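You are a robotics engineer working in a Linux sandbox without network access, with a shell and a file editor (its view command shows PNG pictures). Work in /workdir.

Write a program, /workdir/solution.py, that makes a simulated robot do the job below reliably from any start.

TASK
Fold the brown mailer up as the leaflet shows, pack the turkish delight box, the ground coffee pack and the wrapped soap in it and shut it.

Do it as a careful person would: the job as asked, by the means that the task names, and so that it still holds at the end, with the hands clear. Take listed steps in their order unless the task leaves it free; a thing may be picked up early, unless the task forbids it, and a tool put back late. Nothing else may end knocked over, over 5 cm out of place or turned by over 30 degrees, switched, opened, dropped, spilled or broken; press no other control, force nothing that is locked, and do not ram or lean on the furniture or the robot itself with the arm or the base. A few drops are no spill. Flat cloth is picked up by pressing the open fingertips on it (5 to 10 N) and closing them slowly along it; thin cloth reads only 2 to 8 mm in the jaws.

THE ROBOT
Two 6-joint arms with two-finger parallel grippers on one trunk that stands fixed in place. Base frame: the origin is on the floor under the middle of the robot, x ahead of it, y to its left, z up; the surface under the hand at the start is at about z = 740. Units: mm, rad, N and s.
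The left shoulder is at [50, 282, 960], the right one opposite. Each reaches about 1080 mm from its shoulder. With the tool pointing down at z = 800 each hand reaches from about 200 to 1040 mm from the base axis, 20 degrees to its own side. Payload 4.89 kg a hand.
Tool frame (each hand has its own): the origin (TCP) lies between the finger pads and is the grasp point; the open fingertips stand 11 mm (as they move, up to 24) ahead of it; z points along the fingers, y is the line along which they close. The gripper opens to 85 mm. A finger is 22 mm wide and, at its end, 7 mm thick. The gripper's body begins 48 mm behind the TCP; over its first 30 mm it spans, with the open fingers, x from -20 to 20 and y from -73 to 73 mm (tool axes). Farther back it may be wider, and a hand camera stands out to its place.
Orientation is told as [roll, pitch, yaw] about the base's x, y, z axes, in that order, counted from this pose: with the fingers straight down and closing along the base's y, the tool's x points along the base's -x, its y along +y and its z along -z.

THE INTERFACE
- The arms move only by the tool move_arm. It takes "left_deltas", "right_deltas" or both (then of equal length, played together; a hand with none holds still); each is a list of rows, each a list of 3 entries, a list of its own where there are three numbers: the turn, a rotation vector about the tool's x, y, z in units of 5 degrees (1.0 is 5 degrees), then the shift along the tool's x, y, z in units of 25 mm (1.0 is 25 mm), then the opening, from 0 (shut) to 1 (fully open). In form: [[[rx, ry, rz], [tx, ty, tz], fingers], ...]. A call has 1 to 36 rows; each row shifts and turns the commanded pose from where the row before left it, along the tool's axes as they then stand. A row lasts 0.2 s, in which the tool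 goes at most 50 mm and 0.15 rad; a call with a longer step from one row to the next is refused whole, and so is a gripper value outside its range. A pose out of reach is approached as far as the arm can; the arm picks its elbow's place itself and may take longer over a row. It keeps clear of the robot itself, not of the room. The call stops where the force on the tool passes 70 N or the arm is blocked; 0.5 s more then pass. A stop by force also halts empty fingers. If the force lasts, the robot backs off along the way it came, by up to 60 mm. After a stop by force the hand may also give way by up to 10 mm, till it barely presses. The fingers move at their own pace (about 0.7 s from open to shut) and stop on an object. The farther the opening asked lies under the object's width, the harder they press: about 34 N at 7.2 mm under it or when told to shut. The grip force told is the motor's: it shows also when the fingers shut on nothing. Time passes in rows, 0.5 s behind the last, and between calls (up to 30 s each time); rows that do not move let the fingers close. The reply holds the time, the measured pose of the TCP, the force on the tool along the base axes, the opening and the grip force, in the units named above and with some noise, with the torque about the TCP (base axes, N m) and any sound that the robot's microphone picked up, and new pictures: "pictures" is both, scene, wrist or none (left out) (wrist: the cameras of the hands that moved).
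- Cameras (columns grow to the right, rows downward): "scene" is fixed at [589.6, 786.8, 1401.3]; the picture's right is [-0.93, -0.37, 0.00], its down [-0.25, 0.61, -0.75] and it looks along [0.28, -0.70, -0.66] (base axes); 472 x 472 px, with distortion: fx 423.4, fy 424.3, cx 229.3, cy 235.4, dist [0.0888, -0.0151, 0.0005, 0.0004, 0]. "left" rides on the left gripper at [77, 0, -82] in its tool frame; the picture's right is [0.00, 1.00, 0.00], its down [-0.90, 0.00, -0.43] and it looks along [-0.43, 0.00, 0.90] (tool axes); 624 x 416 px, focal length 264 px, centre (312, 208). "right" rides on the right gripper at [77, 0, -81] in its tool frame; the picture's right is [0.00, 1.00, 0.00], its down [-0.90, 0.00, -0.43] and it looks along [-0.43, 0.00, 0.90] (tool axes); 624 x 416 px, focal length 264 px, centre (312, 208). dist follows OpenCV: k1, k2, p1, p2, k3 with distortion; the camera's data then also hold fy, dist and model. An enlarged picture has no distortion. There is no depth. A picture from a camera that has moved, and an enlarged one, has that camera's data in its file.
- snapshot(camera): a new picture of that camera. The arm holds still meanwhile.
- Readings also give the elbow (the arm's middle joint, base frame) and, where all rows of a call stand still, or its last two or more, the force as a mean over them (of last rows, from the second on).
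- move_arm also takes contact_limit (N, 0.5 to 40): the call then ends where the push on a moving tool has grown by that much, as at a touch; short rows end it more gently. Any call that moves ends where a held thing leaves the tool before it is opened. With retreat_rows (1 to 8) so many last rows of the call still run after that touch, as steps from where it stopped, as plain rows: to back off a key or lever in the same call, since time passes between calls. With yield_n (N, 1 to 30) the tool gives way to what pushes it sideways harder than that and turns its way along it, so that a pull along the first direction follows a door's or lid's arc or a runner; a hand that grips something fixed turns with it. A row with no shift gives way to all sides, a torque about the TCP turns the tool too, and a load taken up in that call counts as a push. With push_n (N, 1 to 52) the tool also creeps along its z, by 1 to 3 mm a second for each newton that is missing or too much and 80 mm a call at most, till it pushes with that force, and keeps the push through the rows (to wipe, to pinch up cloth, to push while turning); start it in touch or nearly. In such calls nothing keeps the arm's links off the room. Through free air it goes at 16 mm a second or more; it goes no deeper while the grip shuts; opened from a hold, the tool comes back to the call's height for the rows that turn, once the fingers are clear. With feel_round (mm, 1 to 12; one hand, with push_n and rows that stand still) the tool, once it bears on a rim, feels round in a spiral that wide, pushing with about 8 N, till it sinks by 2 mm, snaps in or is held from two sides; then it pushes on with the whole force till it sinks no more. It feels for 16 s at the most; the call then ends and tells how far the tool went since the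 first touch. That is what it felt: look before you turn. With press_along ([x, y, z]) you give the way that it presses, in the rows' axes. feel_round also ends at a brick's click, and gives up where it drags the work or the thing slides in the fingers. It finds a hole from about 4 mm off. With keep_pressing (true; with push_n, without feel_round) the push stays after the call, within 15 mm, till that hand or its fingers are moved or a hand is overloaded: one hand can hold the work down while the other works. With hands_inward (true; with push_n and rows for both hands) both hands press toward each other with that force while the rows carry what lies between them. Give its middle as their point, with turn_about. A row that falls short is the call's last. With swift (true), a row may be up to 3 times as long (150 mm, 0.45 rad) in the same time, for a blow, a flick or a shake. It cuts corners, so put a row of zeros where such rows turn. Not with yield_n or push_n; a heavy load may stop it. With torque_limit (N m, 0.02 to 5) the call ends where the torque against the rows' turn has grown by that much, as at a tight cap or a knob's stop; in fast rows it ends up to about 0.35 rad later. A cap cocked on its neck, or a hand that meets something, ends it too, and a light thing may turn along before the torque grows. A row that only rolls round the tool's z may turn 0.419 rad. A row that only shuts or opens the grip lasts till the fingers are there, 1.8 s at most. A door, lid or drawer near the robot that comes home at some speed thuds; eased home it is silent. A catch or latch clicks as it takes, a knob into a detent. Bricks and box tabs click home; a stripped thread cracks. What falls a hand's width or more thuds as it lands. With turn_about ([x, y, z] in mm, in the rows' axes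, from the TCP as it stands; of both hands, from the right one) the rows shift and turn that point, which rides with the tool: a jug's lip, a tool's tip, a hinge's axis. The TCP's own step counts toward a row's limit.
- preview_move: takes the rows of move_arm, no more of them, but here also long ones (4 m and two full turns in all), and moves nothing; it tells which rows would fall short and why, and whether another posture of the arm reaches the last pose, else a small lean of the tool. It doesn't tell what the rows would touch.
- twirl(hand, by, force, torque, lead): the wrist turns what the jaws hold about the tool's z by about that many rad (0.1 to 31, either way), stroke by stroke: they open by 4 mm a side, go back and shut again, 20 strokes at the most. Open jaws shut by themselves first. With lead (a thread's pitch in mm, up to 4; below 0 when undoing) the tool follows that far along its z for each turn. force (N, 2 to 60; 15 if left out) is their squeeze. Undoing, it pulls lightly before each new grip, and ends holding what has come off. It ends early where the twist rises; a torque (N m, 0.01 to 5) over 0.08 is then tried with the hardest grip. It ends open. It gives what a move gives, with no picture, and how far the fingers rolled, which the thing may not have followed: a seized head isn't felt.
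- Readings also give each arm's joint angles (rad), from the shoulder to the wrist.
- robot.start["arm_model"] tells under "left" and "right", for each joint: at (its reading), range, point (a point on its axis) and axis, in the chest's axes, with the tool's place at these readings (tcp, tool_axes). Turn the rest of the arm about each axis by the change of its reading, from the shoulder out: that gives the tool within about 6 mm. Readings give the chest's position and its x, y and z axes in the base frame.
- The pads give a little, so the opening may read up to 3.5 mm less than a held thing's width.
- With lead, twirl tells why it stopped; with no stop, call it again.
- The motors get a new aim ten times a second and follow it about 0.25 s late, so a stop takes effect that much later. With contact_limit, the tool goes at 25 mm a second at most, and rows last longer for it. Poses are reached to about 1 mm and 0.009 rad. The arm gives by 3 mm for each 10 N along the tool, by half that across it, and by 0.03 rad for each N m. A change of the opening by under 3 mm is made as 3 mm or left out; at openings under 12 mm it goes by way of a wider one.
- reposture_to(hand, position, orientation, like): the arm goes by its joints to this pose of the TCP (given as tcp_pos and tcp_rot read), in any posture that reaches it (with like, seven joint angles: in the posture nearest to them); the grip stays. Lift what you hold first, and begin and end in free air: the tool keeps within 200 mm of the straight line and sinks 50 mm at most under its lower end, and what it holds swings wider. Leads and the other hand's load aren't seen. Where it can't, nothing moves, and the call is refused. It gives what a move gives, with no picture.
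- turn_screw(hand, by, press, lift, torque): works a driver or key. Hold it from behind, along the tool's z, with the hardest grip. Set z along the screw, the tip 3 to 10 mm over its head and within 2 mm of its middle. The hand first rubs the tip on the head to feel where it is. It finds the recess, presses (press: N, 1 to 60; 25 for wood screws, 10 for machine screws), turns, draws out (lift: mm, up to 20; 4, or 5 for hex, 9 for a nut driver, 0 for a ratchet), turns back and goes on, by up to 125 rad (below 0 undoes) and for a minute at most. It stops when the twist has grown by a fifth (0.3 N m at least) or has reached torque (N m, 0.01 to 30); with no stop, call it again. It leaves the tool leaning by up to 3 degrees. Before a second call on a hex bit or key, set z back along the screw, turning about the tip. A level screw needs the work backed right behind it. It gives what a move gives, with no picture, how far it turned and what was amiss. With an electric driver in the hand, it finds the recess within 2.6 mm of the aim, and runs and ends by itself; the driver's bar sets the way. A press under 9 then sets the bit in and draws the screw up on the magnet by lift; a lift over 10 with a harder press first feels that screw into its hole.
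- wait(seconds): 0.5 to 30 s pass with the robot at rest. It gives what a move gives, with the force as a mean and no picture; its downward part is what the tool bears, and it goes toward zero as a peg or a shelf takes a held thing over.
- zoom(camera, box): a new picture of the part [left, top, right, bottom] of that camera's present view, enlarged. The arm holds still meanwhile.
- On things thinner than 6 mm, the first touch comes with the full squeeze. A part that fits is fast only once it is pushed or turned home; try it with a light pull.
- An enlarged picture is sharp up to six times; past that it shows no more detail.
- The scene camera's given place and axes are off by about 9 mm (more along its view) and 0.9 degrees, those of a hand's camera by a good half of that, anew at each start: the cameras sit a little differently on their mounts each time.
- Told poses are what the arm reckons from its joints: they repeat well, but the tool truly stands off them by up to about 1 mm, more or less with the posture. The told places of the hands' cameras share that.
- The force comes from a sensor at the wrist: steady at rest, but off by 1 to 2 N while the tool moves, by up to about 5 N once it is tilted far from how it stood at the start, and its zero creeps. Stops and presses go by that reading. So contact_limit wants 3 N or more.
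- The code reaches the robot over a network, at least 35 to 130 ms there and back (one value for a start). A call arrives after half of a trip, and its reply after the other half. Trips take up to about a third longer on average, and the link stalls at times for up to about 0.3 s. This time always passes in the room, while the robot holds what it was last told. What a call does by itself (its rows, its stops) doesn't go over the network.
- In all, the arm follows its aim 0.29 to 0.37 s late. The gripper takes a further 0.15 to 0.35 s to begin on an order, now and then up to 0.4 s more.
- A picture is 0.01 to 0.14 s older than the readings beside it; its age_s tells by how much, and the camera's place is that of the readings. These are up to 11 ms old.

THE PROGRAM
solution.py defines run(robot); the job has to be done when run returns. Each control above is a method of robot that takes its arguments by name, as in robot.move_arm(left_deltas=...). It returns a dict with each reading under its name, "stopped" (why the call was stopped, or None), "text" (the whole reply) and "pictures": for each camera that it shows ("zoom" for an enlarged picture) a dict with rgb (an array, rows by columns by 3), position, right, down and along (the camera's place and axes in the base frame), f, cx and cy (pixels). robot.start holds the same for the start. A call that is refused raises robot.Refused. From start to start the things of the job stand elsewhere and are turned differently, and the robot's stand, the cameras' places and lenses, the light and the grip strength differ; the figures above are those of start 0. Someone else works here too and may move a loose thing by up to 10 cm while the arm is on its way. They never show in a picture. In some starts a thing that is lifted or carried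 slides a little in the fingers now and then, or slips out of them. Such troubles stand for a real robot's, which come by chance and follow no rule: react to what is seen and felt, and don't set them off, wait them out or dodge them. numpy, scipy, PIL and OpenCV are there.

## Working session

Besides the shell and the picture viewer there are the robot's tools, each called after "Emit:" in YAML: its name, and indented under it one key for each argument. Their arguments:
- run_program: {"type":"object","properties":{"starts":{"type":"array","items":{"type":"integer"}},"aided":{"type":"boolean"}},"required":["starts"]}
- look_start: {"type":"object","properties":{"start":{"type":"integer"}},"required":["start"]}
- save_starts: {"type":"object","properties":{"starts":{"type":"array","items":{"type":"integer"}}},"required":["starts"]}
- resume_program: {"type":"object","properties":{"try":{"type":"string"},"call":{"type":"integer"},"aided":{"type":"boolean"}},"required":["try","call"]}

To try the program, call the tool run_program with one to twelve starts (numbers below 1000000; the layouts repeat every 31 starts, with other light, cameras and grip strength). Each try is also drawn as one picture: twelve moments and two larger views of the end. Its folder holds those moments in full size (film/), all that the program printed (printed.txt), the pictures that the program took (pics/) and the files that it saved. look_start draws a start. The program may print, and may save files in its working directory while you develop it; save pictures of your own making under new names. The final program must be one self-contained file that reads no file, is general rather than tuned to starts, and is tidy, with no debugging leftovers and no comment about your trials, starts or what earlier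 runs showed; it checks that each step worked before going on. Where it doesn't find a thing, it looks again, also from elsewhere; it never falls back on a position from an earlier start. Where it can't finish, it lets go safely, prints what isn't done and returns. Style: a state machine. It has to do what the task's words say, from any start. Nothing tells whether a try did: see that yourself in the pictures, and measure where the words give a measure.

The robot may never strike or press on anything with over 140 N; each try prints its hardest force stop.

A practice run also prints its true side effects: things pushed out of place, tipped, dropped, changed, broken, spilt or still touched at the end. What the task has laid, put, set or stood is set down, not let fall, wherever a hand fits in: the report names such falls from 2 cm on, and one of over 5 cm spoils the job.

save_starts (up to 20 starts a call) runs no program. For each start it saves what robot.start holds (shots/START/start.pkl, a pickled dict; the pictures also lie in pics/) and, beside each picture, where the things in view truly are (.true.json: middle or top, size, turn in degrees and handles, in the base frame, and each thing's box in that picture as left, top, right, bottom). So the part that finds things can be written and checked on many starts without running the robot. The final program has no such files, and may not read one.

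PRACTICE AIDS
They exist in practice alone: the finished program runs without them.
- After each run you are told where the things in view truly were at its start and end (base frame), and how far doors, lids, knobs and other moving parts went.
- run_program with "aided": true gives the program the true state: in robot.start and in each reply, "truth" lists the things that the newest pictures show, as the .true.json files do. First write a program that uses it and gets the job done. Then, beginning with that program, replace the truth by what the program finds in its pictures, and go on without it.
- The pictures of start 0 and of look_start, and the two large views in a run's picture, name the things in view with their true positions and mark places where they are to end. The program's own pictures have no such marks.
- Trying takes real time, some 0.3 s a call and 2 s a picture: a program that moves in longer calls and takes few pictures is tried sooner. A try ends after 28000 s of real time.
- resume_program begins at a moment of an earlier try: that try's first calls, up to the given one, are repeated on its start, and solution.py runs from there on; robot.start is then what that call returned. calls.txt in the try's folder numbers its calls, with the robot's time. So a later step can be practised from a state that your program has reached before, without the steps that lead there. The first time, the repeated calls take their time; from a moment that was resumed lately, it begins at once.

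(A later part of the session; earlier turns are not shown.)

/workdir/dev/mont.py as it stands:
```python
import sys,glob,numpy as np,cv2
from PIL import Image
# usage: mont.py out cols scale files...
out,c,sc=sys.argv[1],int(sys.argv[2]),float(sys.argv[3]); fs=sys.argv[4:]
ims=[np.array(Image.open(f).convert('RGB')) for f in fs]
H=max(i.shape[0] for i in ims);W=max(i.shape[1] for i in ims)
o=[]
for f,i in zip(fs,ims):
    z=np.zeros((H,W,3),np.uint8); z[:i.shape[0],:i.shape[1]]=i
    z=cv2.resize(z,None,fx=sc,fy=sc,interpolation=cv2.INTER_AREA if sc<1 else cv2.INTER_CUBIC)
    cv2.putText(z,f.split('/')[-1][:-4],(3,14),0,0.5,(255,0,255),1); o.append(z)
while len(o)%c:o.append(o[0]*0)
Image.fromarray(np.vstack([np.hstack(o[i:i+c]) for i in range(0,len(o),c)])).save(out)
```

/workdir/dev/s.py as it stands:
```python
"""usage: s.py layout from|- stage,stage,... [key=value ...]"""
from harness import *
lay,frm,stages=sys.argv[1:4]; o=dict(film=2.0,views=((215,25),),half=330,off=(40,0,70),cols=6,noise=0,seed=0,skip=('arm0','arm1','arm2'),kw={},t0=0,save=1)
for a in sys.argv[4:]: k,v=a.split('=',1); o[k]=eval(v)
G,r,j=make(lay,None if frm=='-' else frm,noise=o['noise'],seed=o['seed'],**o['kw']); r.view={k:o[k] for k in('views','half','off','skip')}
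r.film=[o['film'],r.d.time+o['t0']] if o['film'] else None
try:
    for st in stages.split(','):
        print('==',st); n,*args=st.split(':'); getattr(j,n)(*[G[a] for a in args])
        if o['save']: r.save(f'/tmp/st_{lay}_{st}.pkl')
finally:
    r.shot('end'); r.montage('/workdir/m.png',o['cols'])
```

```bash
cd /workdir; cat dev/aid.py; cat dev/mk.sh; cat dev/r17.py; cat dev/r19.py; cat dev/f.sh; cat runs/019_start2/calls.txt | tail -45; ls runs/019_start2 runs/019_start2/pics runs/019_start2/film
```

```text
# ================================================================ DEVELOPMENT AID
import sys
np.set_printoptions(precision=1, suppress=True, linewidth=200)
_log = open('log.txt', 'w')
def log(*a): print(*a, file=_log, flush=True)
SHORT = lambda k: {'lid': 'LID'}.get(k, ''.join(w[0] for w in k.split()).upper())
class Spy:
    """wraps the robot: counts calls, keeps the truth"""
    def __init__(s, r, base=0):
        s.r = r; s.start = r.start; s.Refused = r.Refused; s.n = base; s.truth = {}; s.fresh = {}; s.note(r.start)
    def note(s, rep):
        if rep.get('truth'):
            s.fresh = {t['name'].replace('brown mailer ', ''): t for t in rep['truth']}; s.truth.update(s.fresh)
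    def __getattr__(s, k):
        def f(**kw):
            rep = getattr(s.r, k)(**kw); s.n += 1; s.note(rep)
            odd = [l for l in rep['text'].split('\n') if l and not l.startswith(('t:', 'left_', 'right_', 'chest', 'truth')) and 'joints allow' not in l]
            if odd and (k not in ('snapshot', 'zoom') or 'heard' in rep['text']): log('      TEXT', ' | '.join(odd)[:330])
            return rep
        return f
    def frame(s):
        T = s.fresh if 'brown mailer' in s.fresh else s.truth; t = T['brown mailer']; th = t['yaw'] + 90
        if 'left outer wall' in T and 'right outer wall' in T:
            d = vec(*T['left outer wall']['pivot']) - vec(*T['right outer wall']['pivot']); th = np.degrees(np.arctan2(-d[0], d[1]))
        return Frame(t['centre'][0], t['centre'][1], th)
    def peek(s):
        s.snapshot(camera='scene'); f = s.frame()
        return f"({f.x:.0f},{f.y:.0f},{f.yaw:.1f}) t{s.truth['brown mailer']['tilt']} " + ' '.join(f"{SHORT(k)}={t['now']:.0f}" for k, t in sorted(s.fresh.items()) if abs(t.get('now', 0)) > 2.5)
def watch(job, spy, peek=True):
    A = job.arms; go = A.go; job.peeking = peek
    def go2(frame, paths, *a, **k):
        try: return go(frame, paths, *a, **k)
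        finally:
            fr = sys._getframe(1)
            while fr.f_code.co_name in ('go', 'go2'): fr = fr.f_back
            R = rz(-job.box.yaw)
            log(f"#{spy.n} t{A.reply['t']:.0f} {fr.f_code.co_name}", *[f"{HAND[h][0]}:{job.box.local(A.measured(h).tip)} e{R @ (A.measured(h).tip - A.aim[h].tip)} F{R @ A.force(h)} w{A.width(h)}" for h in paths])
            if job.peeking: log('      ', spy.peek())
    A.go = go2
def aided(robot, base=0, peek=True):
    spy = Spy(robot, base); j = Job.__new__(Job); j.arms = Arms(spy)
    def locate(*a, **k):
        log('  locate', spy.peek()); j.box = spy.frame(); return j.box
    def find_good(g):
        if g.name not in spy.fresh: spy.snapshot(camera='right')
        t = spy.truth[g.name]; log('  good', t['centre'], t['yaw'], g.name in spy.fresh)
        return Frame(t['centre'][0], t['centre'][1], (t['yaw'] + (0 if g is DELIGHT else 90) + 70) % 180 - 70)
    def goods():
        for g in (DELIGHT, COFFEE, SOAP):
            t = spy.truth[g.name]; log('  ', g.name, j.box.local(vec(*t['centre'])), t['yaw'], t['tilt'], g.name in spy.fresh)
    j.find_good = find_good; j.goods = goods
    j.locate = locate; locate(); watch(j, spy, peek)
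    return j, spy
#!/bin/bash
# usage: mk.sh run_file  -> solution.py for an aided try
cd /workdir; cat src/a_geom.py src/b_arms.py $(ls src/c_*.py 2>/dev/null) src/d_job.py dev/aid.py $1 > solution.py; python3 -m py_compile solution.py && echo built
def run(robot):
    j, spy = aided(robot, peek=False)
    edge, y = {773: (575, 238), 784: (675, 315)}[int(j.box.x)]
    j.drag_blank(Frame(edge + 60, y, 0))
    j.go({LEFT: [Way(vec(0, 120, 150), tool(-45), 0)], RIGHT: [Way(vec(-170, -130, 150), tool(45, -30, -15), 40)]})
    j.grip_blank(); j.locate()
    j.box = Frame(edge + 62, y, 0); j.go({RIGHT: [j.FLAT_GRIP]}, step=10); j.locate()
    j.raise_back_wall(); j.locate(); j.peeking = True; j.crease_back_wall(); j.locate(); j.fold_front_wall()
    j.fold_ears(LEFT); j.let_go(RIGHT); j.fold_ears(RIGHT); j.locate(); j.roll_side(RIGHT)
    if spy.truth['right inner wall']['now'] + spy.truth['right wall top']['now'] < 170: return
    j.let_go(LEFT); j.locate(); j.take_front_wall(RIGHT); j.locate(); j.roll_side(LEFT); j.let_go(RIGHT)
def run(robot):
    j, spy = aided(robot, 144)
    j.packing_spot = lambda: Frame(675 + 66, 230, 0)
    j.go({LEFT: [Way(vec(-20, 94, 120), tool(0, -15), 0)]}); j.seat_side(LEFT)
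    j.go({RIGHT: [Way(vec(-20, -94, 120), tool(0, -15), 0)]}); j.seat_side(RIGHT)
    j.take_front_wall(RIGHT); j.bring_box(); j.let_go(RIGHT); j.peeking = False
    for g in (DELIGHT, COFFEE, SOAP):
        j.locate(); j.pack(g); spy.snapshot(camera='right'); j.goods()
    j.locate(); j.peeking = True
    j.take_wing(RIGHT); j.crease_tuck(); j.take_wing(LEFT); j.enter_wings(); j.locate(); j.shut_lid()
    spy.wait(seconds=3); j.locate(); spy.snapshot(camera='right'); spy.snapshot(camera='left')
#!/bin/bash
python3 s.py "$@" 2>&1 | sed 's/LFE=[89][0-9] LBE=[89][0-9] LOW=90//; s/RFE=[89][0-9] RBE=[89][0-9] ROW=90//; s/.WT=[0-9]* .IW=[0-9]*//g; s/  */ /g; s/ tilt0//' | cut -c1-330
179 264.8 s snapshot
180 264.9 s snapshot
181 266.9 s move_arm
182 270.3 s move_arm
183 271.3 s move_arm
184 274.9 s move_arm
185 276.2 s move_arm
186 279.0 s move_arm
187 279.1 s snapshot
188 279.3 s snapshot
189 282.1 s move_arm
190 282.2 s snapshot
191 286.7 s move_arm
192 286.9 s snapshot
193 290.2 s move_arm
194 290.4 s snapshot
195 293.4 s move_arm
196 293.5 s snapshot
197 296.3 s move_arm
198 296.4 s snapshot
199 298.4 s move_arm
200 298.5 s snapshot
201 303.0 s move_arm
202 303.1 s snapshot
203 306.5 s move_arm
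204 306.6 s snapshot
205 309.1 s move_arm
206 309.3 s snapshot
207 312.1 s move_arm
208 312.2 s snapshot
209 314.2 s move_arm
210 314.3 s snapshot
211 314.5 s snapshot
212 318.2 s move_arm
213 318.4 s snapshot
214 322.5 s move_arm
215 322.6 s snapshot
216 326.3 s move_arm
217 326.4 s snapshot
218 329.0 s move_arm
219 329.4 s snapshot
220 331.4 s move_arm
221 331.5 s snapshot
222 333.1 s move_arm
223 333.3 s snapshot
runs/019_start2:
calls.txt
film
film.png
log.txt
pics
printed.txt
solution.py

runs/019_start2/film:
00_185s.png
01_206s.png
02_216s.png
03_227s.png
04_245s.png
05_279s.png
06_287s.png
07_299s.png
08_309s.png
09_314s.png
10_329s.png
11_333s.png

runs/019_start2/pics:
173_left.json
173_left.png
174_scene.json
174_scene.png
176_scene.json
176_scene.png
178_scene.json
178_scene.png
180_scene.json
180_scene.png
182_scene.json
182_scene.png
184_scene.json
184_scene.png
186_scene.json
186_scene.png
188_scene.json
188_scene.png
190_scene.json
190_scene.png
192_scene.json
192_scene.png
193_scene.json
193_scene.png
201_right.json
201_right.png
202_scene.json
202_scene.png
210_right.json
210_right.png
211_scene.json
211_scene.png
219_right.json
219_right.png
220_scene.json
220_scene.png
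222_scene.json
222_scene.png
224_scene.json
224_scene.png
226_scene.json
226_scene.png
228_scene.json
228_scene.png
230_scene.json
230_scene.png
232_scene.json
232_scene.png
234_scene.json
234_scene.png
236_scene.json
236_scene.png
238_scene.json
238_scene.png
240_scene.json
240_scene.png
242_scene.json
242_scene.png
243_scene.json
243_scene.png
245_scene.json
245_scene.png
247_scene.json
247_scene.png
249_scene.json
249_scene.png
251_scene.json
251_scene.png
253_scene.json
253_scene.png
255_scene.json
255_scene.png
```

```bash
cd /workdir; cat runs/019_start2/printed.txt | tail -80 | cut -c1-330
```

```text
Traceback (most recent call last):
  File "solution.py", line 505, in run
    j.take_wing(RIGHT); j.crease_tuck(); j.take_wing(LEFT); j.enter_wings(); j.locate(); j.shut_lid()
                                                                                         ~~~~~~~~~~^^
  File "solution.py", line 434, in shut_lid
    self.go({RIGHT: [straddle(72, 104, 48, 32, -14), straddle(80, 95, 49, 32, -16), straddle(92, 88, 50, 20, -22)]}, step=5)
    ~~~~~~~^^^^^^^^^^^^^^^^^^^^^^^^^^^^^^^^^^^^^^^^^^^^^^^^^^^^^^^^^^^^^^^^^^^^^^^^^^^^^^^^^^^^^^^^^^^^^^^^^^^^^^^^^^^^^^^^^
  File "solution.py", line 221, in go
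    return self.arms.go(self.box, paths, **options)
           ~~~~~~~~~~~~^^^^^^^^^^^^^^^^^^^^^^^^^^^^
  File "solution.py", line 474, in go2
    try: return go(frame, paths, *a, **k)
                ~~^^^^^^^^^^^^^^^^^^^^^^^
  File "solution.py", line 189, in go
    raise Trouble(why or "a pose is out of reach")
<run_path>.Trouble: stopped in row 6 (right hand): the force on the tool passed its limit at 72 N (the readings are from after the stop); the commanded pose is now the measured one
```

```bash
cd /workdir; tail -48 runs/019_start2/log.txt | cut -c1-300; python3 dev/mont.py m.png 3 1.3 runs/019_start2/pics/{234,236,238,240,242,245}_scene.png
```

```text
  locate (740,229,0.3) t0 BW=89 FW=90 LIW=98 LOW=90 LWT=81 RIW=98 ROW=90 RWT=81
  good [933.0, -18.0, 754.0] -93.0 True
#181 t267 pack r:[ -15.3 -245.2  105.9] e[-0.3 -0.2  0.9] F[-0.1 -0.1  0. ] w80.3
#182 t270 pack r:[ 191.5 -247.7   12.5] e[-0.2  0.3  0.5] F[ 0.8 -0.6 -1.2] w60.1
#183 t271 pack r:[ 191.4 -247.6   47.3] e[-0.3  0.4  0.3] F[-0.  -0.9 -0.1] w60.1
#184 t275 pack r:[-20.6 -27.7  25.8] e[-0.6  0.6  1.7] F[-0.2 -0.1 -0.7] w60.1
#185 t276 pack r:[-20.7 -27.7  15.8] e[-0.7  0.6  0.7] F[-0.2  0.3 -1.1] w60.1
#186 t279 pack r:[-32.8 -20.4 106.1] e[-0.3  0.1  1.2] F[ 0.2 -1.2 -0.1] w67.1
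   turkish delight box [ 1.3 52.  14. ] -178.0 0 True
   ground coffee pack [ 26.9 -28.1  13. ] -90.0 0 True
   wrapped soap [-21.1 -27.9  13. ] -91.0 0 True
  locate (740,229,0.3) t0 BW=89 FW=90 LIW=98 LOW=90 LWT=81 RIW=98 ROW=90 RWT=81
#189 t282 take_wing r:[  10.5 -189.5  215.9] e[0.5 0.5 0.9] F[ 0.1 -0.2  1.3] w49.1
       (740,229,0.3) t0 LIW=98 LOW=90 LWT=81 RIW=98 ROW=90 RWT=81
#191 t287 pinch r:[  66.9 -121.1  135.1] e[0.3 0.9 0.7] F[ 0.5 -0.4  1.8] w2.7
       (741,228,0.6) t0 BW=89 FW=90 LOW=90 LWT=81 RIW=98 ROW=90 RWT=81
#193 t290 crease_tuck l:[108.2 -67.9 225. ] e[-0.8 -0.2 -0.3] F[-0.6 -0.3  0.5] w0.0
       (741,229,0.0) t0 BW=89 FW=90 LWT=81 RIW=98 ROW=90 RWT=81
#195 t293 crease_tuck l:[ 17.6 -75.  165.7] e[-1.   0.3  0.8] F[ 0.5 -0.1  5.1] w0.0 r:[  62.  -121.4  135.4] e[0.2 0.3 0.7] F[-0.6 -1.7  2. ] w3.1
       (739,227,1.0) t0 BW=89 FW=90 LIW=98 LWT=81 RIW=98 RLW=9 ROW=90 RWT=81 TF=116
#197 t296 crease_tuck l:[ 33.8 115.5 245.9] e[-0.3 -0.1 -0.3] F[-0.4  0.   0.8] w0.0
       (740,228,1.0) t0 BW=89 FW=90 LWT=81 LID=-3 RIW=98 RLW=8 ROW=90 RWT=81 TF=59
#199 t298 take_wing l:[ 10.8 190.2 215. ] e[ 0.8  0.2 -0. ] F[-0.1 -0.4  0.7] w50.3
       (740,228,0.6) t0 BW=89 FW=90 LOW=90 LWT=81 LID=-3 RIW=98 RLW=8 ROW=90 RWT=81 TF=59
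#201 t303 pinch l:[ 66.7 122.5 134. ] e[ 0.1  0.5 -0.4] F[-0.8 -0.5  0.4] w2.7
       (740,228,0.3) t0 BW=89 LIW=98 LOW=90 LWT=81 LID=-3 RIW=98 RLW=8 ROW=90 RWT=81 TF=59
#203 t306 both l:[ 32.   84.8 136.2] e[-0.2  1.1  0. ] F[1.  3.6 0.2] w2.7 r:[ 32.7 -83.7 136.9] e[ 0.5 -0.1  0.7] F[ 0.3 -2.  -0.6] w2.7
       (741,230,-0.6) t0 BW=90 LIW=98 LLW=96 LOW=90 LWT=81 LID=-3 RIW=98 RLW=95 ROW=90 RWT=81 TF=59
#205 t309 both l:[-9.8 84.1 93.3] e[-0.3  0.4 -0.1] F[0.4 3.4 2.8] w2.7 r:[-10.  -83.8  95.2] e[-0.5 -0.1  1.8] F[2.7 1.6 0. ] w3.1
       (743,229,-0.6) t0 FW=90 LIW=98 LLW=96 LOW=90 LWT=81 LID=40 RIW=99 RLW=95 ROW=90 RWT=81 TF=59
#207 t312 both l:[-61.7  90.6 109.9] e[ 0.2  1.1 -0.4] F[1.9 3.4 1.3] w24.2 r:[-62.  -89.8 112.5] e[-0.1 -0.3  2.2] F[ 0.7  0.9 -0.9] w23.8
       (742,230,-0.3) t0 FW=90 LIW=98 LLW=67 LOW=90 LWT=81 LID=15 RIW=99 RLW=68 ROW=90 RWT=81 TF=59
#209 t314 both l:[-79.6 190.6 170.6] e[0.4 0.6 0.6] F[0.  0.9 1.3] w24.2 r:[ -80.1 -190.2  171.6] e[-0.1 -0.2  1.6] F[-0.3 -0.5  0.4] w23.8
       (742,230,-0.3) t0 FW=90 LIW=98 LLW=67 LOW=90 LWT=81 LID=15 RIW=99 RLW=68 ROW=90 RWT=81 TF=59
  locate (742,230,-0.3) t0 FW=90 LIW=98 LLW=67 LOW=90 LWT=81 LID=15 RIW=99 RLW=68 ROW=90 RWT=81 TF=59
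#212 t318 shut_lid l:[72.4 15.6 35.3] e[-0.1  0.6 -0.7] F[ 0.4 -0.4 -0.4] w85.0
       (742,230,-0.3) t0 BW=91 FW=90 LIW=98 LLW=67 LOW=90 LWT=81 LID=15 RIW=99 RLW=68 ROW=90 RWT=81
#214 t322 shut_lid r:[  3.5   4.7 183.3] e[-0.3  0.7  1.4] F[ 0.  -0.3  2.6] w73.3
       (742,230,0.0) t0 BW=91 FW=90 LIW=98 LLW=67 LOW=90 LWT=81 LID=15 RIW=99 RLW=68 RWT=81 TF=59
#216 t326 shut_lid r:[-31.    4.2 142.5] e[ 2.9  0.2 23.9] F[ 2.  -1.  32.8] w64.0
       (713,229,0.0) t0 BW=91 FW=90 LIW=91 LLW=52 LOW=90 LWT=89 LID=20 RIW=91 RLW=52 RWT=88 TF=85
#218 t329 shut_lid r:[-15.9   4.3 131.2] e[ 2.1  0.3 20.7] F[-1.4 -1.7 30.8] w61.6
       (713,229,0.0) t0 BW=90 FW=90 LIW=91 LLW=52 LOW=90 LWT=89 LID=17 RIW=91 RLW=52 RWT=89 TF=104
#220 t331 shut_lid r:[-25.4   3.2 120.2] e[ 4.  -0.8 33.7] F[ 7.   3.  51.4] w60.8
       (713,229,0.0) t0 BW=90 FW=90 LIW=84 LLW=50 LOW=89 LWT=96 LID=27 RIW=84 RLW=50 RWT=96 TF=108
      TEXT stops so far: 1, the hardest at 72 N | stopped in row 6 (right hand): the force on the tool passed its limit at 72 N (the readings are from after the stop); the commanded pose is now the measured one
#222 t333 shut_lid r:[-31.6   0.1 119.6] e[0. 0. 0.] F[ 1.8 -0.8  6.5] w77.6
       (712,230,0.0) t0 BW=90 FW=90 LIW=84 LLW=47 LOW=90 LWT=95 LID=26 RIW=85 RLW=46 RWT=95 TF=88
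```

View /workdir/m.png

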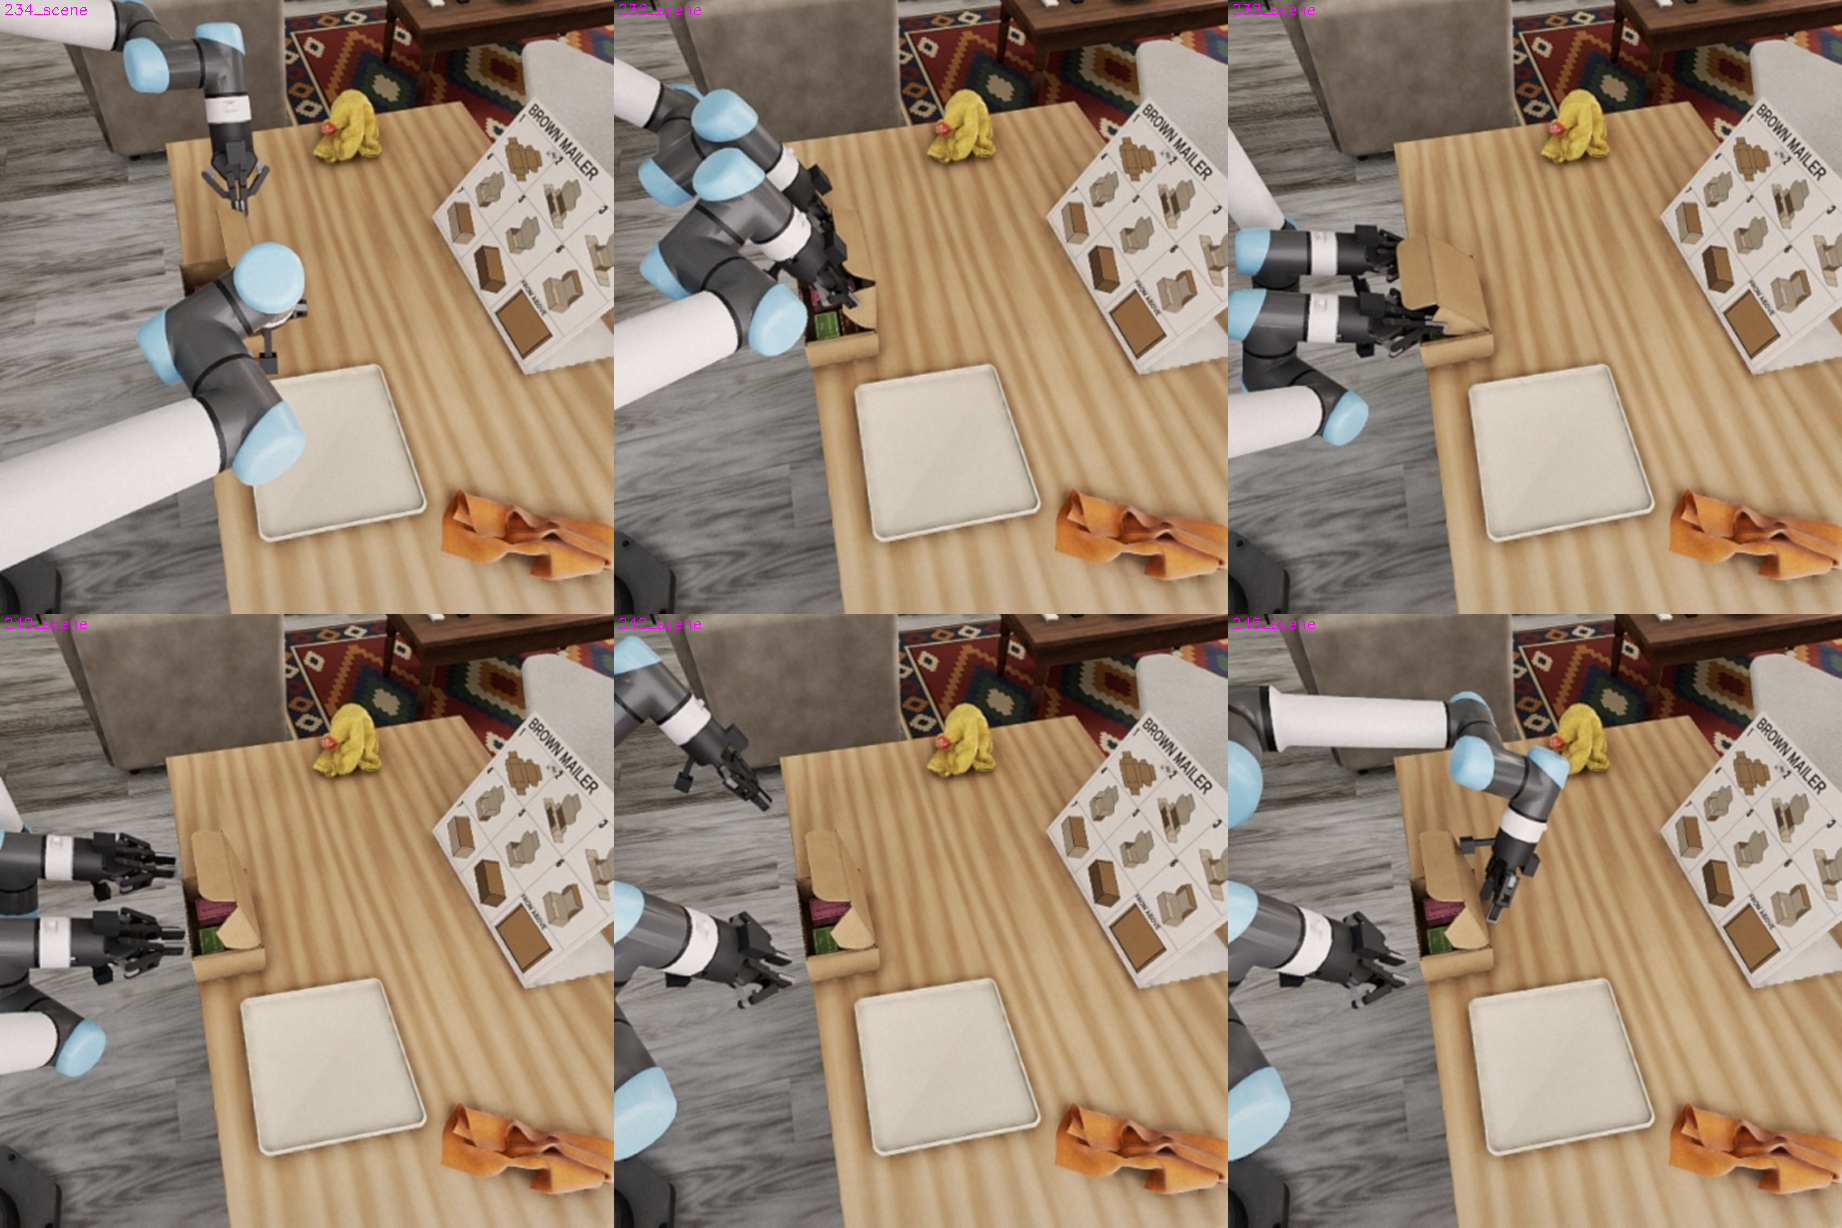

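```bash
cd /workdir/dev; cat rep.py
```

```text
"""Local stand-in for the simulated robot (my own approximate model), for designing moves."""
import numpy as np, mujoco, cv2, pickle
from scipy.spatial.transform import Rotation as Rot
from scipy.spatial import ConvexHull
R0=np.diag([-1.,1.,-1.]); H=('left','right'); rad=np.radians; deg=np.degrees
def V(*a): return np.array(a,float)
def rect(x0,x1,y0,y1): return [(x0,y0),(x1,y0),(x1,y1),(x0,y1)]
def panels():
    P={}
    base=[rect(-61.5,61.5,-89.35,89.35)]
    for s in (1,-1):
        base+=[rect(-61.5,61.5,93.85*s,98.2*s),rect(-61.5,-45,89.35*s,93.85*s),rect(-21,21,89.35*s,93.85*s),rect(45,61.5,89.35*s,93.85*s)]
    P['base']=(None,(0,0),None,0,base)
    P['FW']=('base',(-61.5,0),(0,1,0),190,[rect(-124.3,-61.5,-95,95)])
    P['BW']=('base',(61.5,0),(0,-1,0),190,[rect(61.5,124.6,-95,95)])
    P['LID']=('BW',(124.6,0),(0,-1,0),175,[rect(124.6,243.5,-87.3,87.3)])
    P['TF']=('LID',(243.5,0),(0,-1,0),168,[rect(243.5,300,-72,72)]+[[(243.5,72*s),(243.5,84*s),(288,80*s),(297,76*s),(299,72*s)] for s in(1,-1)])
    ear=[(3,0),(3,53),(6,56),(42,56),(55,36),(61,0)]
    wing=[(126,87.3),(126,95),(128,103),(135,114),(150,127),(176,143),(216,143),(238,87.3)]
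    for s,n in((1,'L'),(-1,'R')):
        ax=(s,0,0)
        P[n+'FE']=('FW',(0,95*s),ax,58,[[(-61.5-h,s*(95+d)) for h,d in ear]])
        P[n+'BE']=('BW',(0,95*s),ax,58,[[(61.5+h,s*(95+d)) for h,d in ear]])
        P[n+'OW']=('base',(0,98.2*s),ax,126,[rect(-63,63,98.2*s,161.4*s)])
        P[n+'WT']=(n+'OW',(0,161.4*s),ax,116,[rect(-58,58,161.4*s,168*s)])
        P[n+'IW']=(n+'WT',(0,168*s),ax,116,[rect(-58,58,168*s,229.3*s),rect(-43,-23,229.3*s,232*s),rect(23,43,229.3*s,232*s)])
        P[n+'LW']=('LID',(0,87.3*s),ax,112,[[(x,y*s) for x,y in wing[:5]+[(176,143),(176,87.3)]],rect(176,216,87.3*s,143*s),[(216,87.3*s),(216,143*s),(238,87.3*s)]])
    return P
PAN=panels()
def ahead(w): return 11+np.sqrt(57.5**2-(37-(85-w)/2)**2)-44
def f(v): return ' '.join('%.6g'%x for x in np.ravel(v))
def arm_points(h,p,R):
    "shoulder, elbow, wrist points of the UR arm, and the share of its reach in use"
    s=1 if h=='left' else -1; B=V(60,420*s,960); W=p-242*R[:,2]; d=(W-B)[:2]; r=np.linalg.norm(d)
    a=np.arctan2(d[1],d[0])+s*np.arcsin(min(1,134/r)); u=V(np.cos(a),np.sin(a),0); n=V(-u[1],u[0],0)
    a5=np.cross(R[:,2],n); sing=np.linalg.norm(a5); a5/=sing
    P5=W-100*a5; P4=P5+s*127*n; q=V((P4-B)@u,P4[2]-B[2]); D=np.linalg.norm(q)
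    c=np.clip((425**2+D*D-391**2)/(2*425*D),-1,1); e=np.arctan2(q[1],q[0])+np.arccos(c)
    E=B+425*(u*np.cos(e)+V(0,0,1)*np.sin(e))-7*s*n
    x6=a5; roll=np.arctan2(np.cross(-x6,R[:,0])@R[:,2],-x6@R[:,0])
    return dict(B=B,E=E,P4=P4,P5=P5,W=W,reach=D/815,roll=deg(roll),sing=sing,n=n*s,a5=a5)
def arm_caps(h,p,R):
    A=arm_points(h,p,R); z=R[:,2]
    return A,[(A['B']-138*A['n'],A['E']-131*A['n'],56),(A['E'],A['E']-131*A['n'],58),(A['E'],A['P4'],42),(A['P4']-20*0*A['n'],A['P5'],42),(A['P5']-22*A['a5'],A['W'],42),(A['W']-22*z,A['W']+90*z,41)]
def segdist(a,b,c,d):
    t=np.linspace(0,1,25)[:,None]; P=a+(b-a)*t; u=d-c; s=np.clip((P-c)@u/(u@u),0,1)[:,None]
    return np.linalg.norm(P-(c+u*s),axis=1).min()
def build(edge,tray,goods,mu_f,dt):
    assets=[]; 
    def prism(name,pts3): assets.append(f'<mesh name="{name}" vertex="{f(np.array(pts3)/1000)}"/>'); return name
    def body(n):
        par,hp,ax,L,polys=PAN[n]; o=V(*hp); po=V(*PAN[par][1]) if par else o
        x=f'<body name="{n}" pos="{f(np.r_[o-po,0]/1000)}">'
        x+='<freejoint name="box"/>' if par is None else f'<joint name="{n}" axis="{f(ax)}" armature="{2e-7*L}" damping="{2.5e-5*L}" frictionloss="{0.06e-3*L}" solreffriction="0.002 1" solimpfriction="0.995 0.999 0.001"/>'
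        for i,pl in enumerate(polys):
            q=np.array(pl,float)-o
            if len(q)==4: x+=f'<geom class="card" name="{n}_{i}" type="box" pos="{f(np.r_[q.mean(0),0]/1000)}" size="{f(np.r_[np.ptp(q,axis=0)/2,1.5]/1000)}"/>'
            else: x+=f'<geom class="card" name="{n}_{i}" type="mesh" mesh="{prism(n+str(i),[(a,b,z) for a,b in q for z in(-1.5,1.5)])}"/>'
        return x+''.join(body(k) for k in PAN if PAN[k][0]==n)+'</body>'
    hands=eq=act=mocap=''
    for k,h in enumerate(H):
        ct=f'contype="{2<<k}" conaffinity="{1|(4>>k)}"'
        x=f'<body name="{h}" gravcomp="1"><inertial pos="0 0 0" mass="2" diaginertia="0.02 0.02 0.02"/>'
        for i,a in enumerate(np.eye(3)): x+=f'<joint name="{h}{i}" type="slide" axis="{f(a)}" stiffness="{3300 if i==2 else 6000}" damping="200"/>'
        x+=f'<joint name="{h}r" type="ball" stiffness="33" damping="1.6"/>'
        G=lambda nm,rest:f'<geom class="hand" {ct} name="{h}.{nm}" {rest}/>'
        x+=G('palm','type="box" pos="0 0 -0.076" size="0.030 0.0375 0.012"')+G('body','type="cylinder" pos="0 0 -0.113" size="0.0385 0.035"')
        x+=G('cam','type="box" pos="0.086 0 -0.093" size="0.014 0.014 0.016"')+G('stalk','type="box" pos="0.058 0 -0.106" size="0.024 0.009 0.005"')+G('pack','type="box" pos="-0.045 0 -0.1025" size="0.011 0.02 0.0225"')
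        for s,n in((1,'a'),(-1,'b')):
            for l,hx,ht,hl in(('link',19.5,5,33),('coup',11,5,27),('drv',17,7,21)): x+=G(l+n,f'type="box" size="{f(V(hx,ht,hl)/1000)}" pos="0 0 -0.06"')
            x+=f'<body name="{h}{n}" gravcomp="1"><inertial pos="0 0 0" mass="0.15" diaginertia="1e-5 1e-5 1e-5"/><joint name="{h}{n}y" type="slide" axis="0 {s} 0" damping="40" range="0 0.0427" solreflimit="0.003 1"/><joint name="{h}{n}z" type="slide" axis="0 0 1"/>'
            pad=[(a,s*b,z) for b in(0,7) for a,z in((-11,-37.5),(11,-37.5),(-11,-3),(11,-3),(-8,0),(8,0))]
            x+=G('pad'+n,f'type="box" pos="0 {s*0.0035} -0.01875" size="0.011 0.0035 0.01875"')
            x+=G('carrier'+n,f'type="mesh" mesh="{prism(h+n+"c",[(a,s*b,z) for a in(-7.5,7.5) for b,z in((7,-6),(11,-7),(13.5,-32),(7,-32))])}"')
            x+=G('foll'+n,f'type="mesh" mesh="{prism(h+n+"f",[(a,s*b,z) for a in(-13.5,13.5) for b,z in((7,-31),(14,-31),(31,-47),(27,-57),(2,-49),(2,-38))])}"')+'</body>'
            q=np.linspace(0,42.7,30); c=np.polyfit(q/1000,ahead(2*q)/1000,4)[::-1]
            eq+=f'<joint joint1="{h}{n}z" joint2="{h}{n}y" polycoef="{f(c)}" solref="0.003 1" solimp="0.99 0.999 0.001"/>'
        eq+=f'<joint joint1="{h}ay" joint2="{h}by" solref="0.003 1" solimp="0.99 0.999 0.001"/>'
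        act+=f'<position name="{h}" joint="{h}ay" kp="18900" forcerange="-68 68"/>'
        hands+=x+'</body>'
        for i,(L,r) in enumerate(((425,56),(131,58),(391,42),(127,42),(122,42),(112,41))):
            mocap+=f'<body name="{h}arm{i}" mocap="true"><geom name="{h}.arm{i}" type="capsule" size="{r/1000} {L/2000}" contype="8" conaffinity="16" rgba="0.6 0.7 0.8 1"/></body>'
    things=''
    for n,(c,yaw,size,col) in goods.items():
        things+=f'<body name="{n}" pos="{f(V(*c)/1000)}" euler="0 0 {yaw}"><freejoint name="{n}"/><geom name="{n}" type="box" size="{f(V(*size)/2000)}" mass="{dict(delight=0.08,coffee=0.025,soap=0.05)[n]}" friction="0.6" rgba="{f(col)} 1"/></body>'
    tr=f'<body pos="{f(V(*tray,740)/1000)}"><geom name="tray" type="box" pos="0 0 0.002" size="0.125 0.13 0.002" rgba="0.9 0.9 0.8 1"/>'
    for i,(a,b) in enumerate(((1,0),(-1,0),(0,1),(0,-1))): tr+=f'<geom name="trayrim{i}" type="box" pos="{0.122*a} {0.127*b} 0.007" size="{0.003 if a else 0.125} {0.003 if b else 0.13} 0.007" rgba="0.9 0.9 0.8 1"/>'
    box=body('base')
    return f'''<mujoco><option timestep="{dt}" integrator="implicitfast" cone="elliptic" impratio="5" noslip_iterations="0"><flag midphase="disable"/></option>
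<default><geom solref="0.003 1" solimp="0.98 0.998 0.001" friction="0.45"/><default class="card"><geom density="170" conaffinity="17" contype="17" rgba="0.8 0.62 0.38 1"/></default><default class="hand"><geom friction="{mu_f} 0.005" condim="4" mass="0" rgba="0.3 0.3 0.32 1"/></default></default>
<asset>{"".join(assets)}</asset><worldbody><geom name="table" type="box" pos="{edge/1000+0.35} 0.1 0.72" size="0.35 0.65 0.02" rgba="0.75 0.8 0.7 1"/>{tr}</body>{box}{hands}{mocap}{things}</worldbody>
<equality>{eq}</equality><actuator>{act}</actuator></mujoco>'''
GOODS={'delight':((710,-120,755),-90,(85,52,22),(0.95,0.6,0.7)),'coffee':((775,-215,754),-90,(70,45,20),(0.35,0.2,0.15)),'soap':((835,-115,754),-90,(60,42,20),(0.5,0.8,0.5))}
class Refused(Exception): pass
class Robot:
    Refused=Refused
    def __init__(s,c=(773,206),th=9,edge=575,tray=(770,-165),goods=GOODS,mu_f=0.6,dt=0.001,angles=None,spring=0.44,seed=0,bias=0.0):
        s.m=m=mujoco.MjModel.from_xml_string(build(edge,tray,goods,mu_f,dt)); s.d=d=mujoco.MjData(m); s.edge=edge; s.spring=spring; s.goods=list(goods)
        s.names=[n for n in PAN if n!='base']; s.jid=np.array([m.joint(n).id for n in s.names]); s.qa=m.jnt_qposadr[s.jid]
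        s.ty=np.array([0.81e-3*PAN[n][3] for n in s.names]); s.spring=spring*np.array([1.13 if n[1:] in('FE','BE') else 0.92 if n in('FW','BW') else 1 for n in s.names]); s.rest=np.zeros(len(s.names)); s.mx=np.zeros(len(s.names))
        s.box=m.joint('box').qposadr[0]; d.qpos[s.box:s.box+7]=[c[0]/1000,c[1]/1000,0.7415,np.cos(rad(th)/2),0,0,np.sin(rad(th)/2)]
        for n,(a,mx) in (angles or {}).items(): i=s.names.index(n); d.qpos[s.qa[i]]=rad(a); s.rest[i]=a; s.mx[i]=mx
        s.cmd={'left':(V(649,240,975),R0.copy()),'right':(V(623,-182,995),R0.copy())}; s.g={h:85. for h in H}; s.gc=dict(s.g)
        rng=np.random.default_rng(seed); s.bias={h:rng.normal(0,1,3)*bias for h in H}
        s.ha={h:m.joint(h+'0').qposadr[0] for h in H}; s.fa={h:m.joint(h+'ay').qposadr[0] for h in H}
        s.lk={h:[[m.geom(f'{h}.{l}{n}').id for l in('link','coup','drv')] for n in 'ab'] for h in H}
        for h in H:
            for g in np.ravel(s.lk[h]): m.geom_sameframe[g]=0
            s.aim(h,*s.cmd[h]); a=s.ha[h]; d.qpos[a:a+7]=m.qpos_spring[a:a+7]
            for n in 'ab': a=m.joint(h+n+'y').qposadr[0]; d.qpos[a:a+2]=(0.0425,0.011)
        s.lastw={h:-1 for h in H}; s.n=int(round(0.01/dt)); s.frames=[]; s.film=None; s.notes={}; s.press={h:0. for h in H}; s.calls=0
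        s.arms(); s.run(0.1); s.start=s.reply()
    def aim(s,h,p,R):
        a=s.ha[h]; s.m.qpos_spring[a:a+3]=(p+s.bias[h])/1000; q=np.zeros(4); mujoco.mju_mat2Quat(q,np.ascontiguousarray(R).ravel()); s.m.qpos_spring[a+3:a+7]=q
    def pose(s,h):
        a=s.ha[h]; R=np.zeros(9); mujoco.mju_quat2Mat(R,s.d.qpos[a+3:a+7].copy()); return s.d.qpos[a:a+3]*1000-s.bias[h],R.reshape(3,3)
    def width(s,h): return s.d.qpos[s.fa[h]]*2000
    def force(s,h):
        F=np.zeros(3); c6=np.zeros(6); m,d=s.m,s.d; root=m.body(h).id
        for i in range(d.ncon):
            c=d.contact[i]; a,b=m.body_rootid[m.geom_bodyid[c.geom]]==root
            if a!=b: mujoco.mj_contactForce(m,d,i,c6); F+=(1 if b else -1)*c.frame.reshape(3,3).T@c6[:3]
        return F
    def links(s,h):
        w=s.width(h)
        if abs(w-s.lastw[h])<0.2: return
        s.lastw[h]=w; w=np.clip(w,0,85.4); t=ahead(w); A=V(13.2,-77.5); B=V(w/2+7.5,t-44.5); C=V(w/2+25.5,t-51); D=V(30.6,-83.5)
        v=C-D; L=np.linalg.norm(v); e=np.arctan2(v[1],v[0])-np.arccos(np.clip((31.7**2+L*L-47.6**2)/(2*31.7*L),-1,1)); E=D+31.7*V(np.cos(e),np.sin(e))
        for sg,ids in zip((1,-1),s.lk[h]):
            for g,(a,b) in zip(ids,((A,B),(E,C),(D,E))):
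                mid=(a+b)/2000; u=b-a; an=-np.arctan2(sg*u[0],u[1]); s.m.geom_pos[g]=(0,sg*mid[0],mid[1]); s.m.geom_quat[g]=(np.cos(an/2),np.sin(an/2),0,0)
    def note(s,k,v):
        if v>s.notes.get(k,-1e9): s.notes[k]=v
    def arms(s):
        C={}
        for h in H:
            p,R=s.pose(h); A,caps=arm_caps(h,p,R); C[h]=caps[2:]+[(p-140*R[:,2],p-60*R[:,2],40)]
            if A['reach']>0.985: s.note(h+' REACH',A['reach'])
            if abs(A['roll'])>168: s.note(h+' ROLL',abs(A['roll']))
            if A['sing']<0.3: s.note(h+' SINGULAR',1-A['sing'])
            for i,(a,b,r) in enumerate(caps):
                k=s.m.body(f'{h}arm{i}').mocapid[0]; s.d.mocap_pos[k]=(a+b)/2000; q=np.zeros(4); mujoco.mju_quatZ2Vec(q,b-a); s.d.mocap_quat[k]=q
                for e in(a,b):
                    if e[0]+r>s.edge and e[2]-r<770: s.note(h+' ARM LOW',770-e[2]+r)
        gap=min(segdist(a,b,c,d)-r-q for a,b,r in C['left'] for c,d,q in C['right'])
        if gap<20: s.note('ARMS NEAR',-gap)
    def tick(s):
        m,d=s.m,s.d; a=deg(d.qpos[s.qa]); s.mx=np.maximum(s.mx,np.abs(a)); S=np.maximum(9,np.minimum(np.minimum(s.spring*s.mx+4,s.spring*155)*1.075,s.mx))
        up=np.where(s.rest>=0,S,np.minimum(S,33)); dn=np.where(s.rest<=0,S,np.minimum(S,33))
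        s.rest=np.clip(s.rest,a-up,a+dn); m.qpos_spring[s.qa]=rad(s.rest); m.jnt_stiffness[s.jid]=s.ty/rad(S)
        for i,h in enumerate(H):
            s.gc[h]+=np.clip(s.g[h]-s.gc[h],-1.25,1.25); d.ctrl[i]=(s.gc[h] if s.gc[h]>0.01 else -8)/2000; s.links(h)
        mujoco.mj_step(m,d,s.n)
    def survey(s):
        m,d=s.m,s.d; c6=np.zeros(6); acc={}
        for i in range(d.ncon):
            n=sorted(m.geom(g).name.split('_')[0] for g in d.contact[i].geom)
            if '.' in n[0]+n[1]:
                mujoco.mj_contactForce(m,d,i,c6); n=[x.replace('left.','l.').replace('right.','r.') for x in n]; k='/'.join(sorted(n,key=lambda x:'.' not in x)); acc[k]=acc.get(k,0)+c6[0]
        for k,v in acc.items():
            if v>0.15: s.note(k,v)
    def run(s,T,target=None,stop=None):
        n=max(1,int(round(T/0.01))); a=dict(s.cmd)
        rv={h:Rot.from_matrix(a[h][1].T@target[h][1]).as_rotvec() for h in target or {}}
        for i in range(1,n+1):
            for h in rv:
                s.cmd[h]=(a[h][0]+(target[h][0]-a[h][0])*i/n,a[h][1]@Rot.from_rotvec(rv[h]*i/n).as_matrix()); s.aim(h,s.cmd[h][0]-(0,0,s.press[h]),s.cmd[h][1])
            if rv and i%4==0: s.arms()
            s.tick()
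            if i%5==0:
                s.survey()
                if stop and stop(): return True
            if s.film and s.d.time>=s.film[1]: s.film[1]=s.d.time+s.film[0]; s.shot()
    def move_arm(s,left_deltas=None,right_deltas=None,pictures=None,contact_limit=None,push_n=None,keep_pressing=False,press_along=None):
        rows={h:r for h,r in zip(H,(left_deltas,right_deltas)) if r is not None}; n=len(next(iter(rows.values()))); why=None; s.calls+=1
        for h,r in rows.items():
            if len(r)!=n or not 1<=n<=36 or any(np.linalg.norm(x[0])*rad(5)>(0.419 if abs(x[0][0])+abs(x[0][1])<1e-6 else 0.15) or np.linalg.norm(x[1])>2 or not 0<=x[2]<=1 for x in r): raise Refused('rows')
            if not push_n and s.press[h]: s.cmd[h]=(s.cmd[h][0]-(0,0,s.press[h]),s.cmd[h][1]); s.press[h]=0
        F0={h:s.force(h) for h in rows}
        for i in range(n):
            T=0.2; tg={}
            for h,r in rows.items():
                p,R=s.cmd[h]; tg[h]=(p+R@(V(*r[i][1])*25),R@Rot.from_rotvec(V(*r[i][0])*rad(5)).as_matrix())
                if abs(r[i][2]*85-s.g[h])>1 and np.linalg.norm(r[i][0])+np.linalg.norm(r[i][1])<1e-6: T=max(T,abs(r[i][2]*85-s.width(h))/125)
                s.g[h]=r[i][2]*85
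                if contact_limit: T=max(T,np.linalg.norm(r[i][1]))
                if push_n: s.press[h]+=np.clip((push_n-s.force(h)[2])*0.2,-3,3)
            lim=contact_limit or 70
            if s.run(T,tg,lambda:any(np.linalg.norm(s.force(h)-(F0[h] if contact_limit else 0))>lim for h in rows)):
                why='contact' if contact_limit else 'force'
                if not contact_limit: s.note('FORCE STOP',70)
                for h in rows: s.cmd[h]=s.pose(h); s.aim(h,*s.cmd[h])
                break
        s.run(0.3); return s.reply(why)
    def wait(s,seconds): s.run(min(seconds,0.5)); return s.reply()
    def boxpose(s):
        q=s.d.qpos[s.box:s.box+7]; return q[:3]*1000,Rot.from_quat(np.r_[q[4:],q[3]]).as_matrix()
    def angles(s): return dict(zip(s.names,deg(s.d.qpos[s.qa])))
    def state(s):
        p,R=s.boxpose()
        return f'({p[0]:.1f},{p[1]:.1f},{p[2]-741.5:.1f}) th{deg(np.arctan2(R[1,0],R[0,0])):.1f} tilt{deg(np.arccos(min(1,R[2,2]))):.0f} '+' '.join(f'{k}={v:.0f}' for k,v in s.angles().items() if abs(v)>2)
    def report(s):
        t=' '.join(f'{k}:{v:.2f}' if 'REACH' in k else f'{k}:{v:.0f}' for k,v in s.notes.items()); s.notes={}; return t
    def reply(s,why=None):
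        r=dict(t=s.d.time,stopped=why,text='',pictures={})
        for i,h in enumerate(H):
            p,R=s.pose(h); r.update({h+'_tcp_pos':p,h+'_tcp_rot':Rot.from_matrix(R@R0).as_euler('xyz'),h+'_wrist_force':s.force(h),h+'_wrist_torque':np.zeros(3),h+'_grip_width':round(s.width(h),1),h+'_finger_force':max(0,-s.d.actuator_force[i]/2)})
        return r
    def save(s,fn): pickle.dump(dict(q=s.d.qpos.copy(),v=s.d.qvel.copy(),t=s.d.time,**{k:getattr(s,k) for k in('rest','mx','cmd','g','gc','press')}),open(fn,'wb'))
    def load(s,fn):
        D=pickle.load(open(fn,'rb')); s.d.qpos[:]=D.pop('q'); s.d.qvel[:]=D.pop('v'); s.d.time=D.pop('t'); s.__dict__.update(D)
        for h in H: s.aim(h,s.cmd[h][0]-(0,0,s.press[h]),s.cmd[h][1])
        s.arms(); s.run(0.05); s.start=s.reply(); s.notes={}
    def faces(s):
        if not hasattr(s,'_F'):
            m=s.m; s._F=[]
                t=m.geom_type[g]; z=m.geom_size[g]
                if t==6: v=np.array([(a,b,c) for a in(-1,1) for b in(-1,1) for c in(-1,1)])*z
                elif t==7: i=m.geom_dataid[g]; v=m.mesh_vert[m.mesh_vertadr[i]:][:m.mesh_vertnum[i]].astype(float)
                else:
                    an=np.arange(10)*np.pi/5; rings=[(1,z[1]),(1,-z[1])]+([(.6,z[1]+.8*z[0]),(.6,-z[1]-.8*z[0])] if t==3 else [])
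                    v=np.array([(k*z[0]*np.cos(a),k*z[0]*np.sin(a),hh) for a in an for k,hh in rings])
                hull=ConvexHull(v*1000); fs={}
                for e,sx in zip(hull.equations,hull.simplices): fs.setdefault(tuple(np.round(e[:3],2)+0),[e,set()])[1].update(sx)
                s._F.append((v*1000,[(e,list(ix)) for e,ix in fs.values()]))
        return s._F
    def render(s,az,el,centre,half,size=(420,360),skip=()):
        W,Hh=size; a,e=rad(az),rad(el); back=V(np.cos(a)*np.cos(e),np.sin(a)*np.cos(e),np.sin(e)); right=V(-np.sin(a),np.cos(a),0); A=np.array([right,np.cross(right,back),-back]); k=W/2/half
        img=np.full((Hh,W,3),255,np.uint8); Z=np.full((Hh,W),1e9); ID=np.zeros((Hh,W),int); fid=0
        for g,(v,fs) in enumerate(s.faces()):
            if any(x in s.m.geom(g).name for x in skip): continue
            R=A@s.d.geom_xmat[g].reshape(3,3); q=(v@R.T+A@(s.d.geom_xpos[g]*1000-centre))*k+(W/2,Hh/2,0)
            for eq,ix in fs:
                n=R@eq[:3]
                if n[2]>-0.02: continue
                pts=q[ix]; x0,y0=np.maximum(0,np.floor(pts[:,:2].min(0))).astype(int); x1,y1=np.minimum((W,Hh),np.ceil(pts[:,:2].max(0))+1).astype(int)
                if x0>=x1 or y0>=y1: continue
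                mk=np.zeros((y1-y0,x1-x0),np.uint8); cv2.fillConvexPoly(mk,cv2.convexHull(np.round((pts[:,:2]-(x0,y0))*16).astype(np.int32)),1,shift=4)
                z=np.clip(pts[0,2]-(n[0]*(np.arange(x0,x1)-pts[0,0])[None]+n[1]*(np.arange(y0,y1)-pts[0,1])[:,None])/n[2],pts[:,2].min(),pts[:,2].max())
                mk=(mk>0)&(z<Z[y0:y1,x0:x1]); Z[y0:y1,x0:x1][mk]=z[mk]; fid+=1; ID[y0:y1,x0:x1][mk]=fid
                img[y0:y1,x0:x1][mk]=s.m.geom_rgba[g,2::-1]*255*(0.62+0.38*max(0,n@V(-.4,-.6,-.69)))
        ed=(ID!=np.roll(ID,1,0))|(ID!=np.roll(ID,1,1)); img[ed]=img[ed]*0.6
        return img
    view=dict(views=((200,30),),half=260,off=(30,0,70),skip=())
    def shot(s,tag=''):
        mujoco.mj_kinematics(s.m,s.d); p,R=s.boxpose(); v=s.view
        for az,el in v['views']:
            im=s.render(az,el,V(p[0],p[1],740)+v['off'],v['half'],skip=v['skip']); cv2.putText(im,f'{s.d.time:.1f} {tag}',(3,14),0,0.5,(200,0,200),1); s.frames.append(im)
    def montage(s,fn,cols=4):
        F=s.frames+[np.zeros_like(s.frames[0])]*(-len(s.frames)%cols); cv2.imwrite(fn,np.vstack([np.hstack(F[i:i+cols]) for i in range(0,len(F),cols)])); s.frames=[]
```

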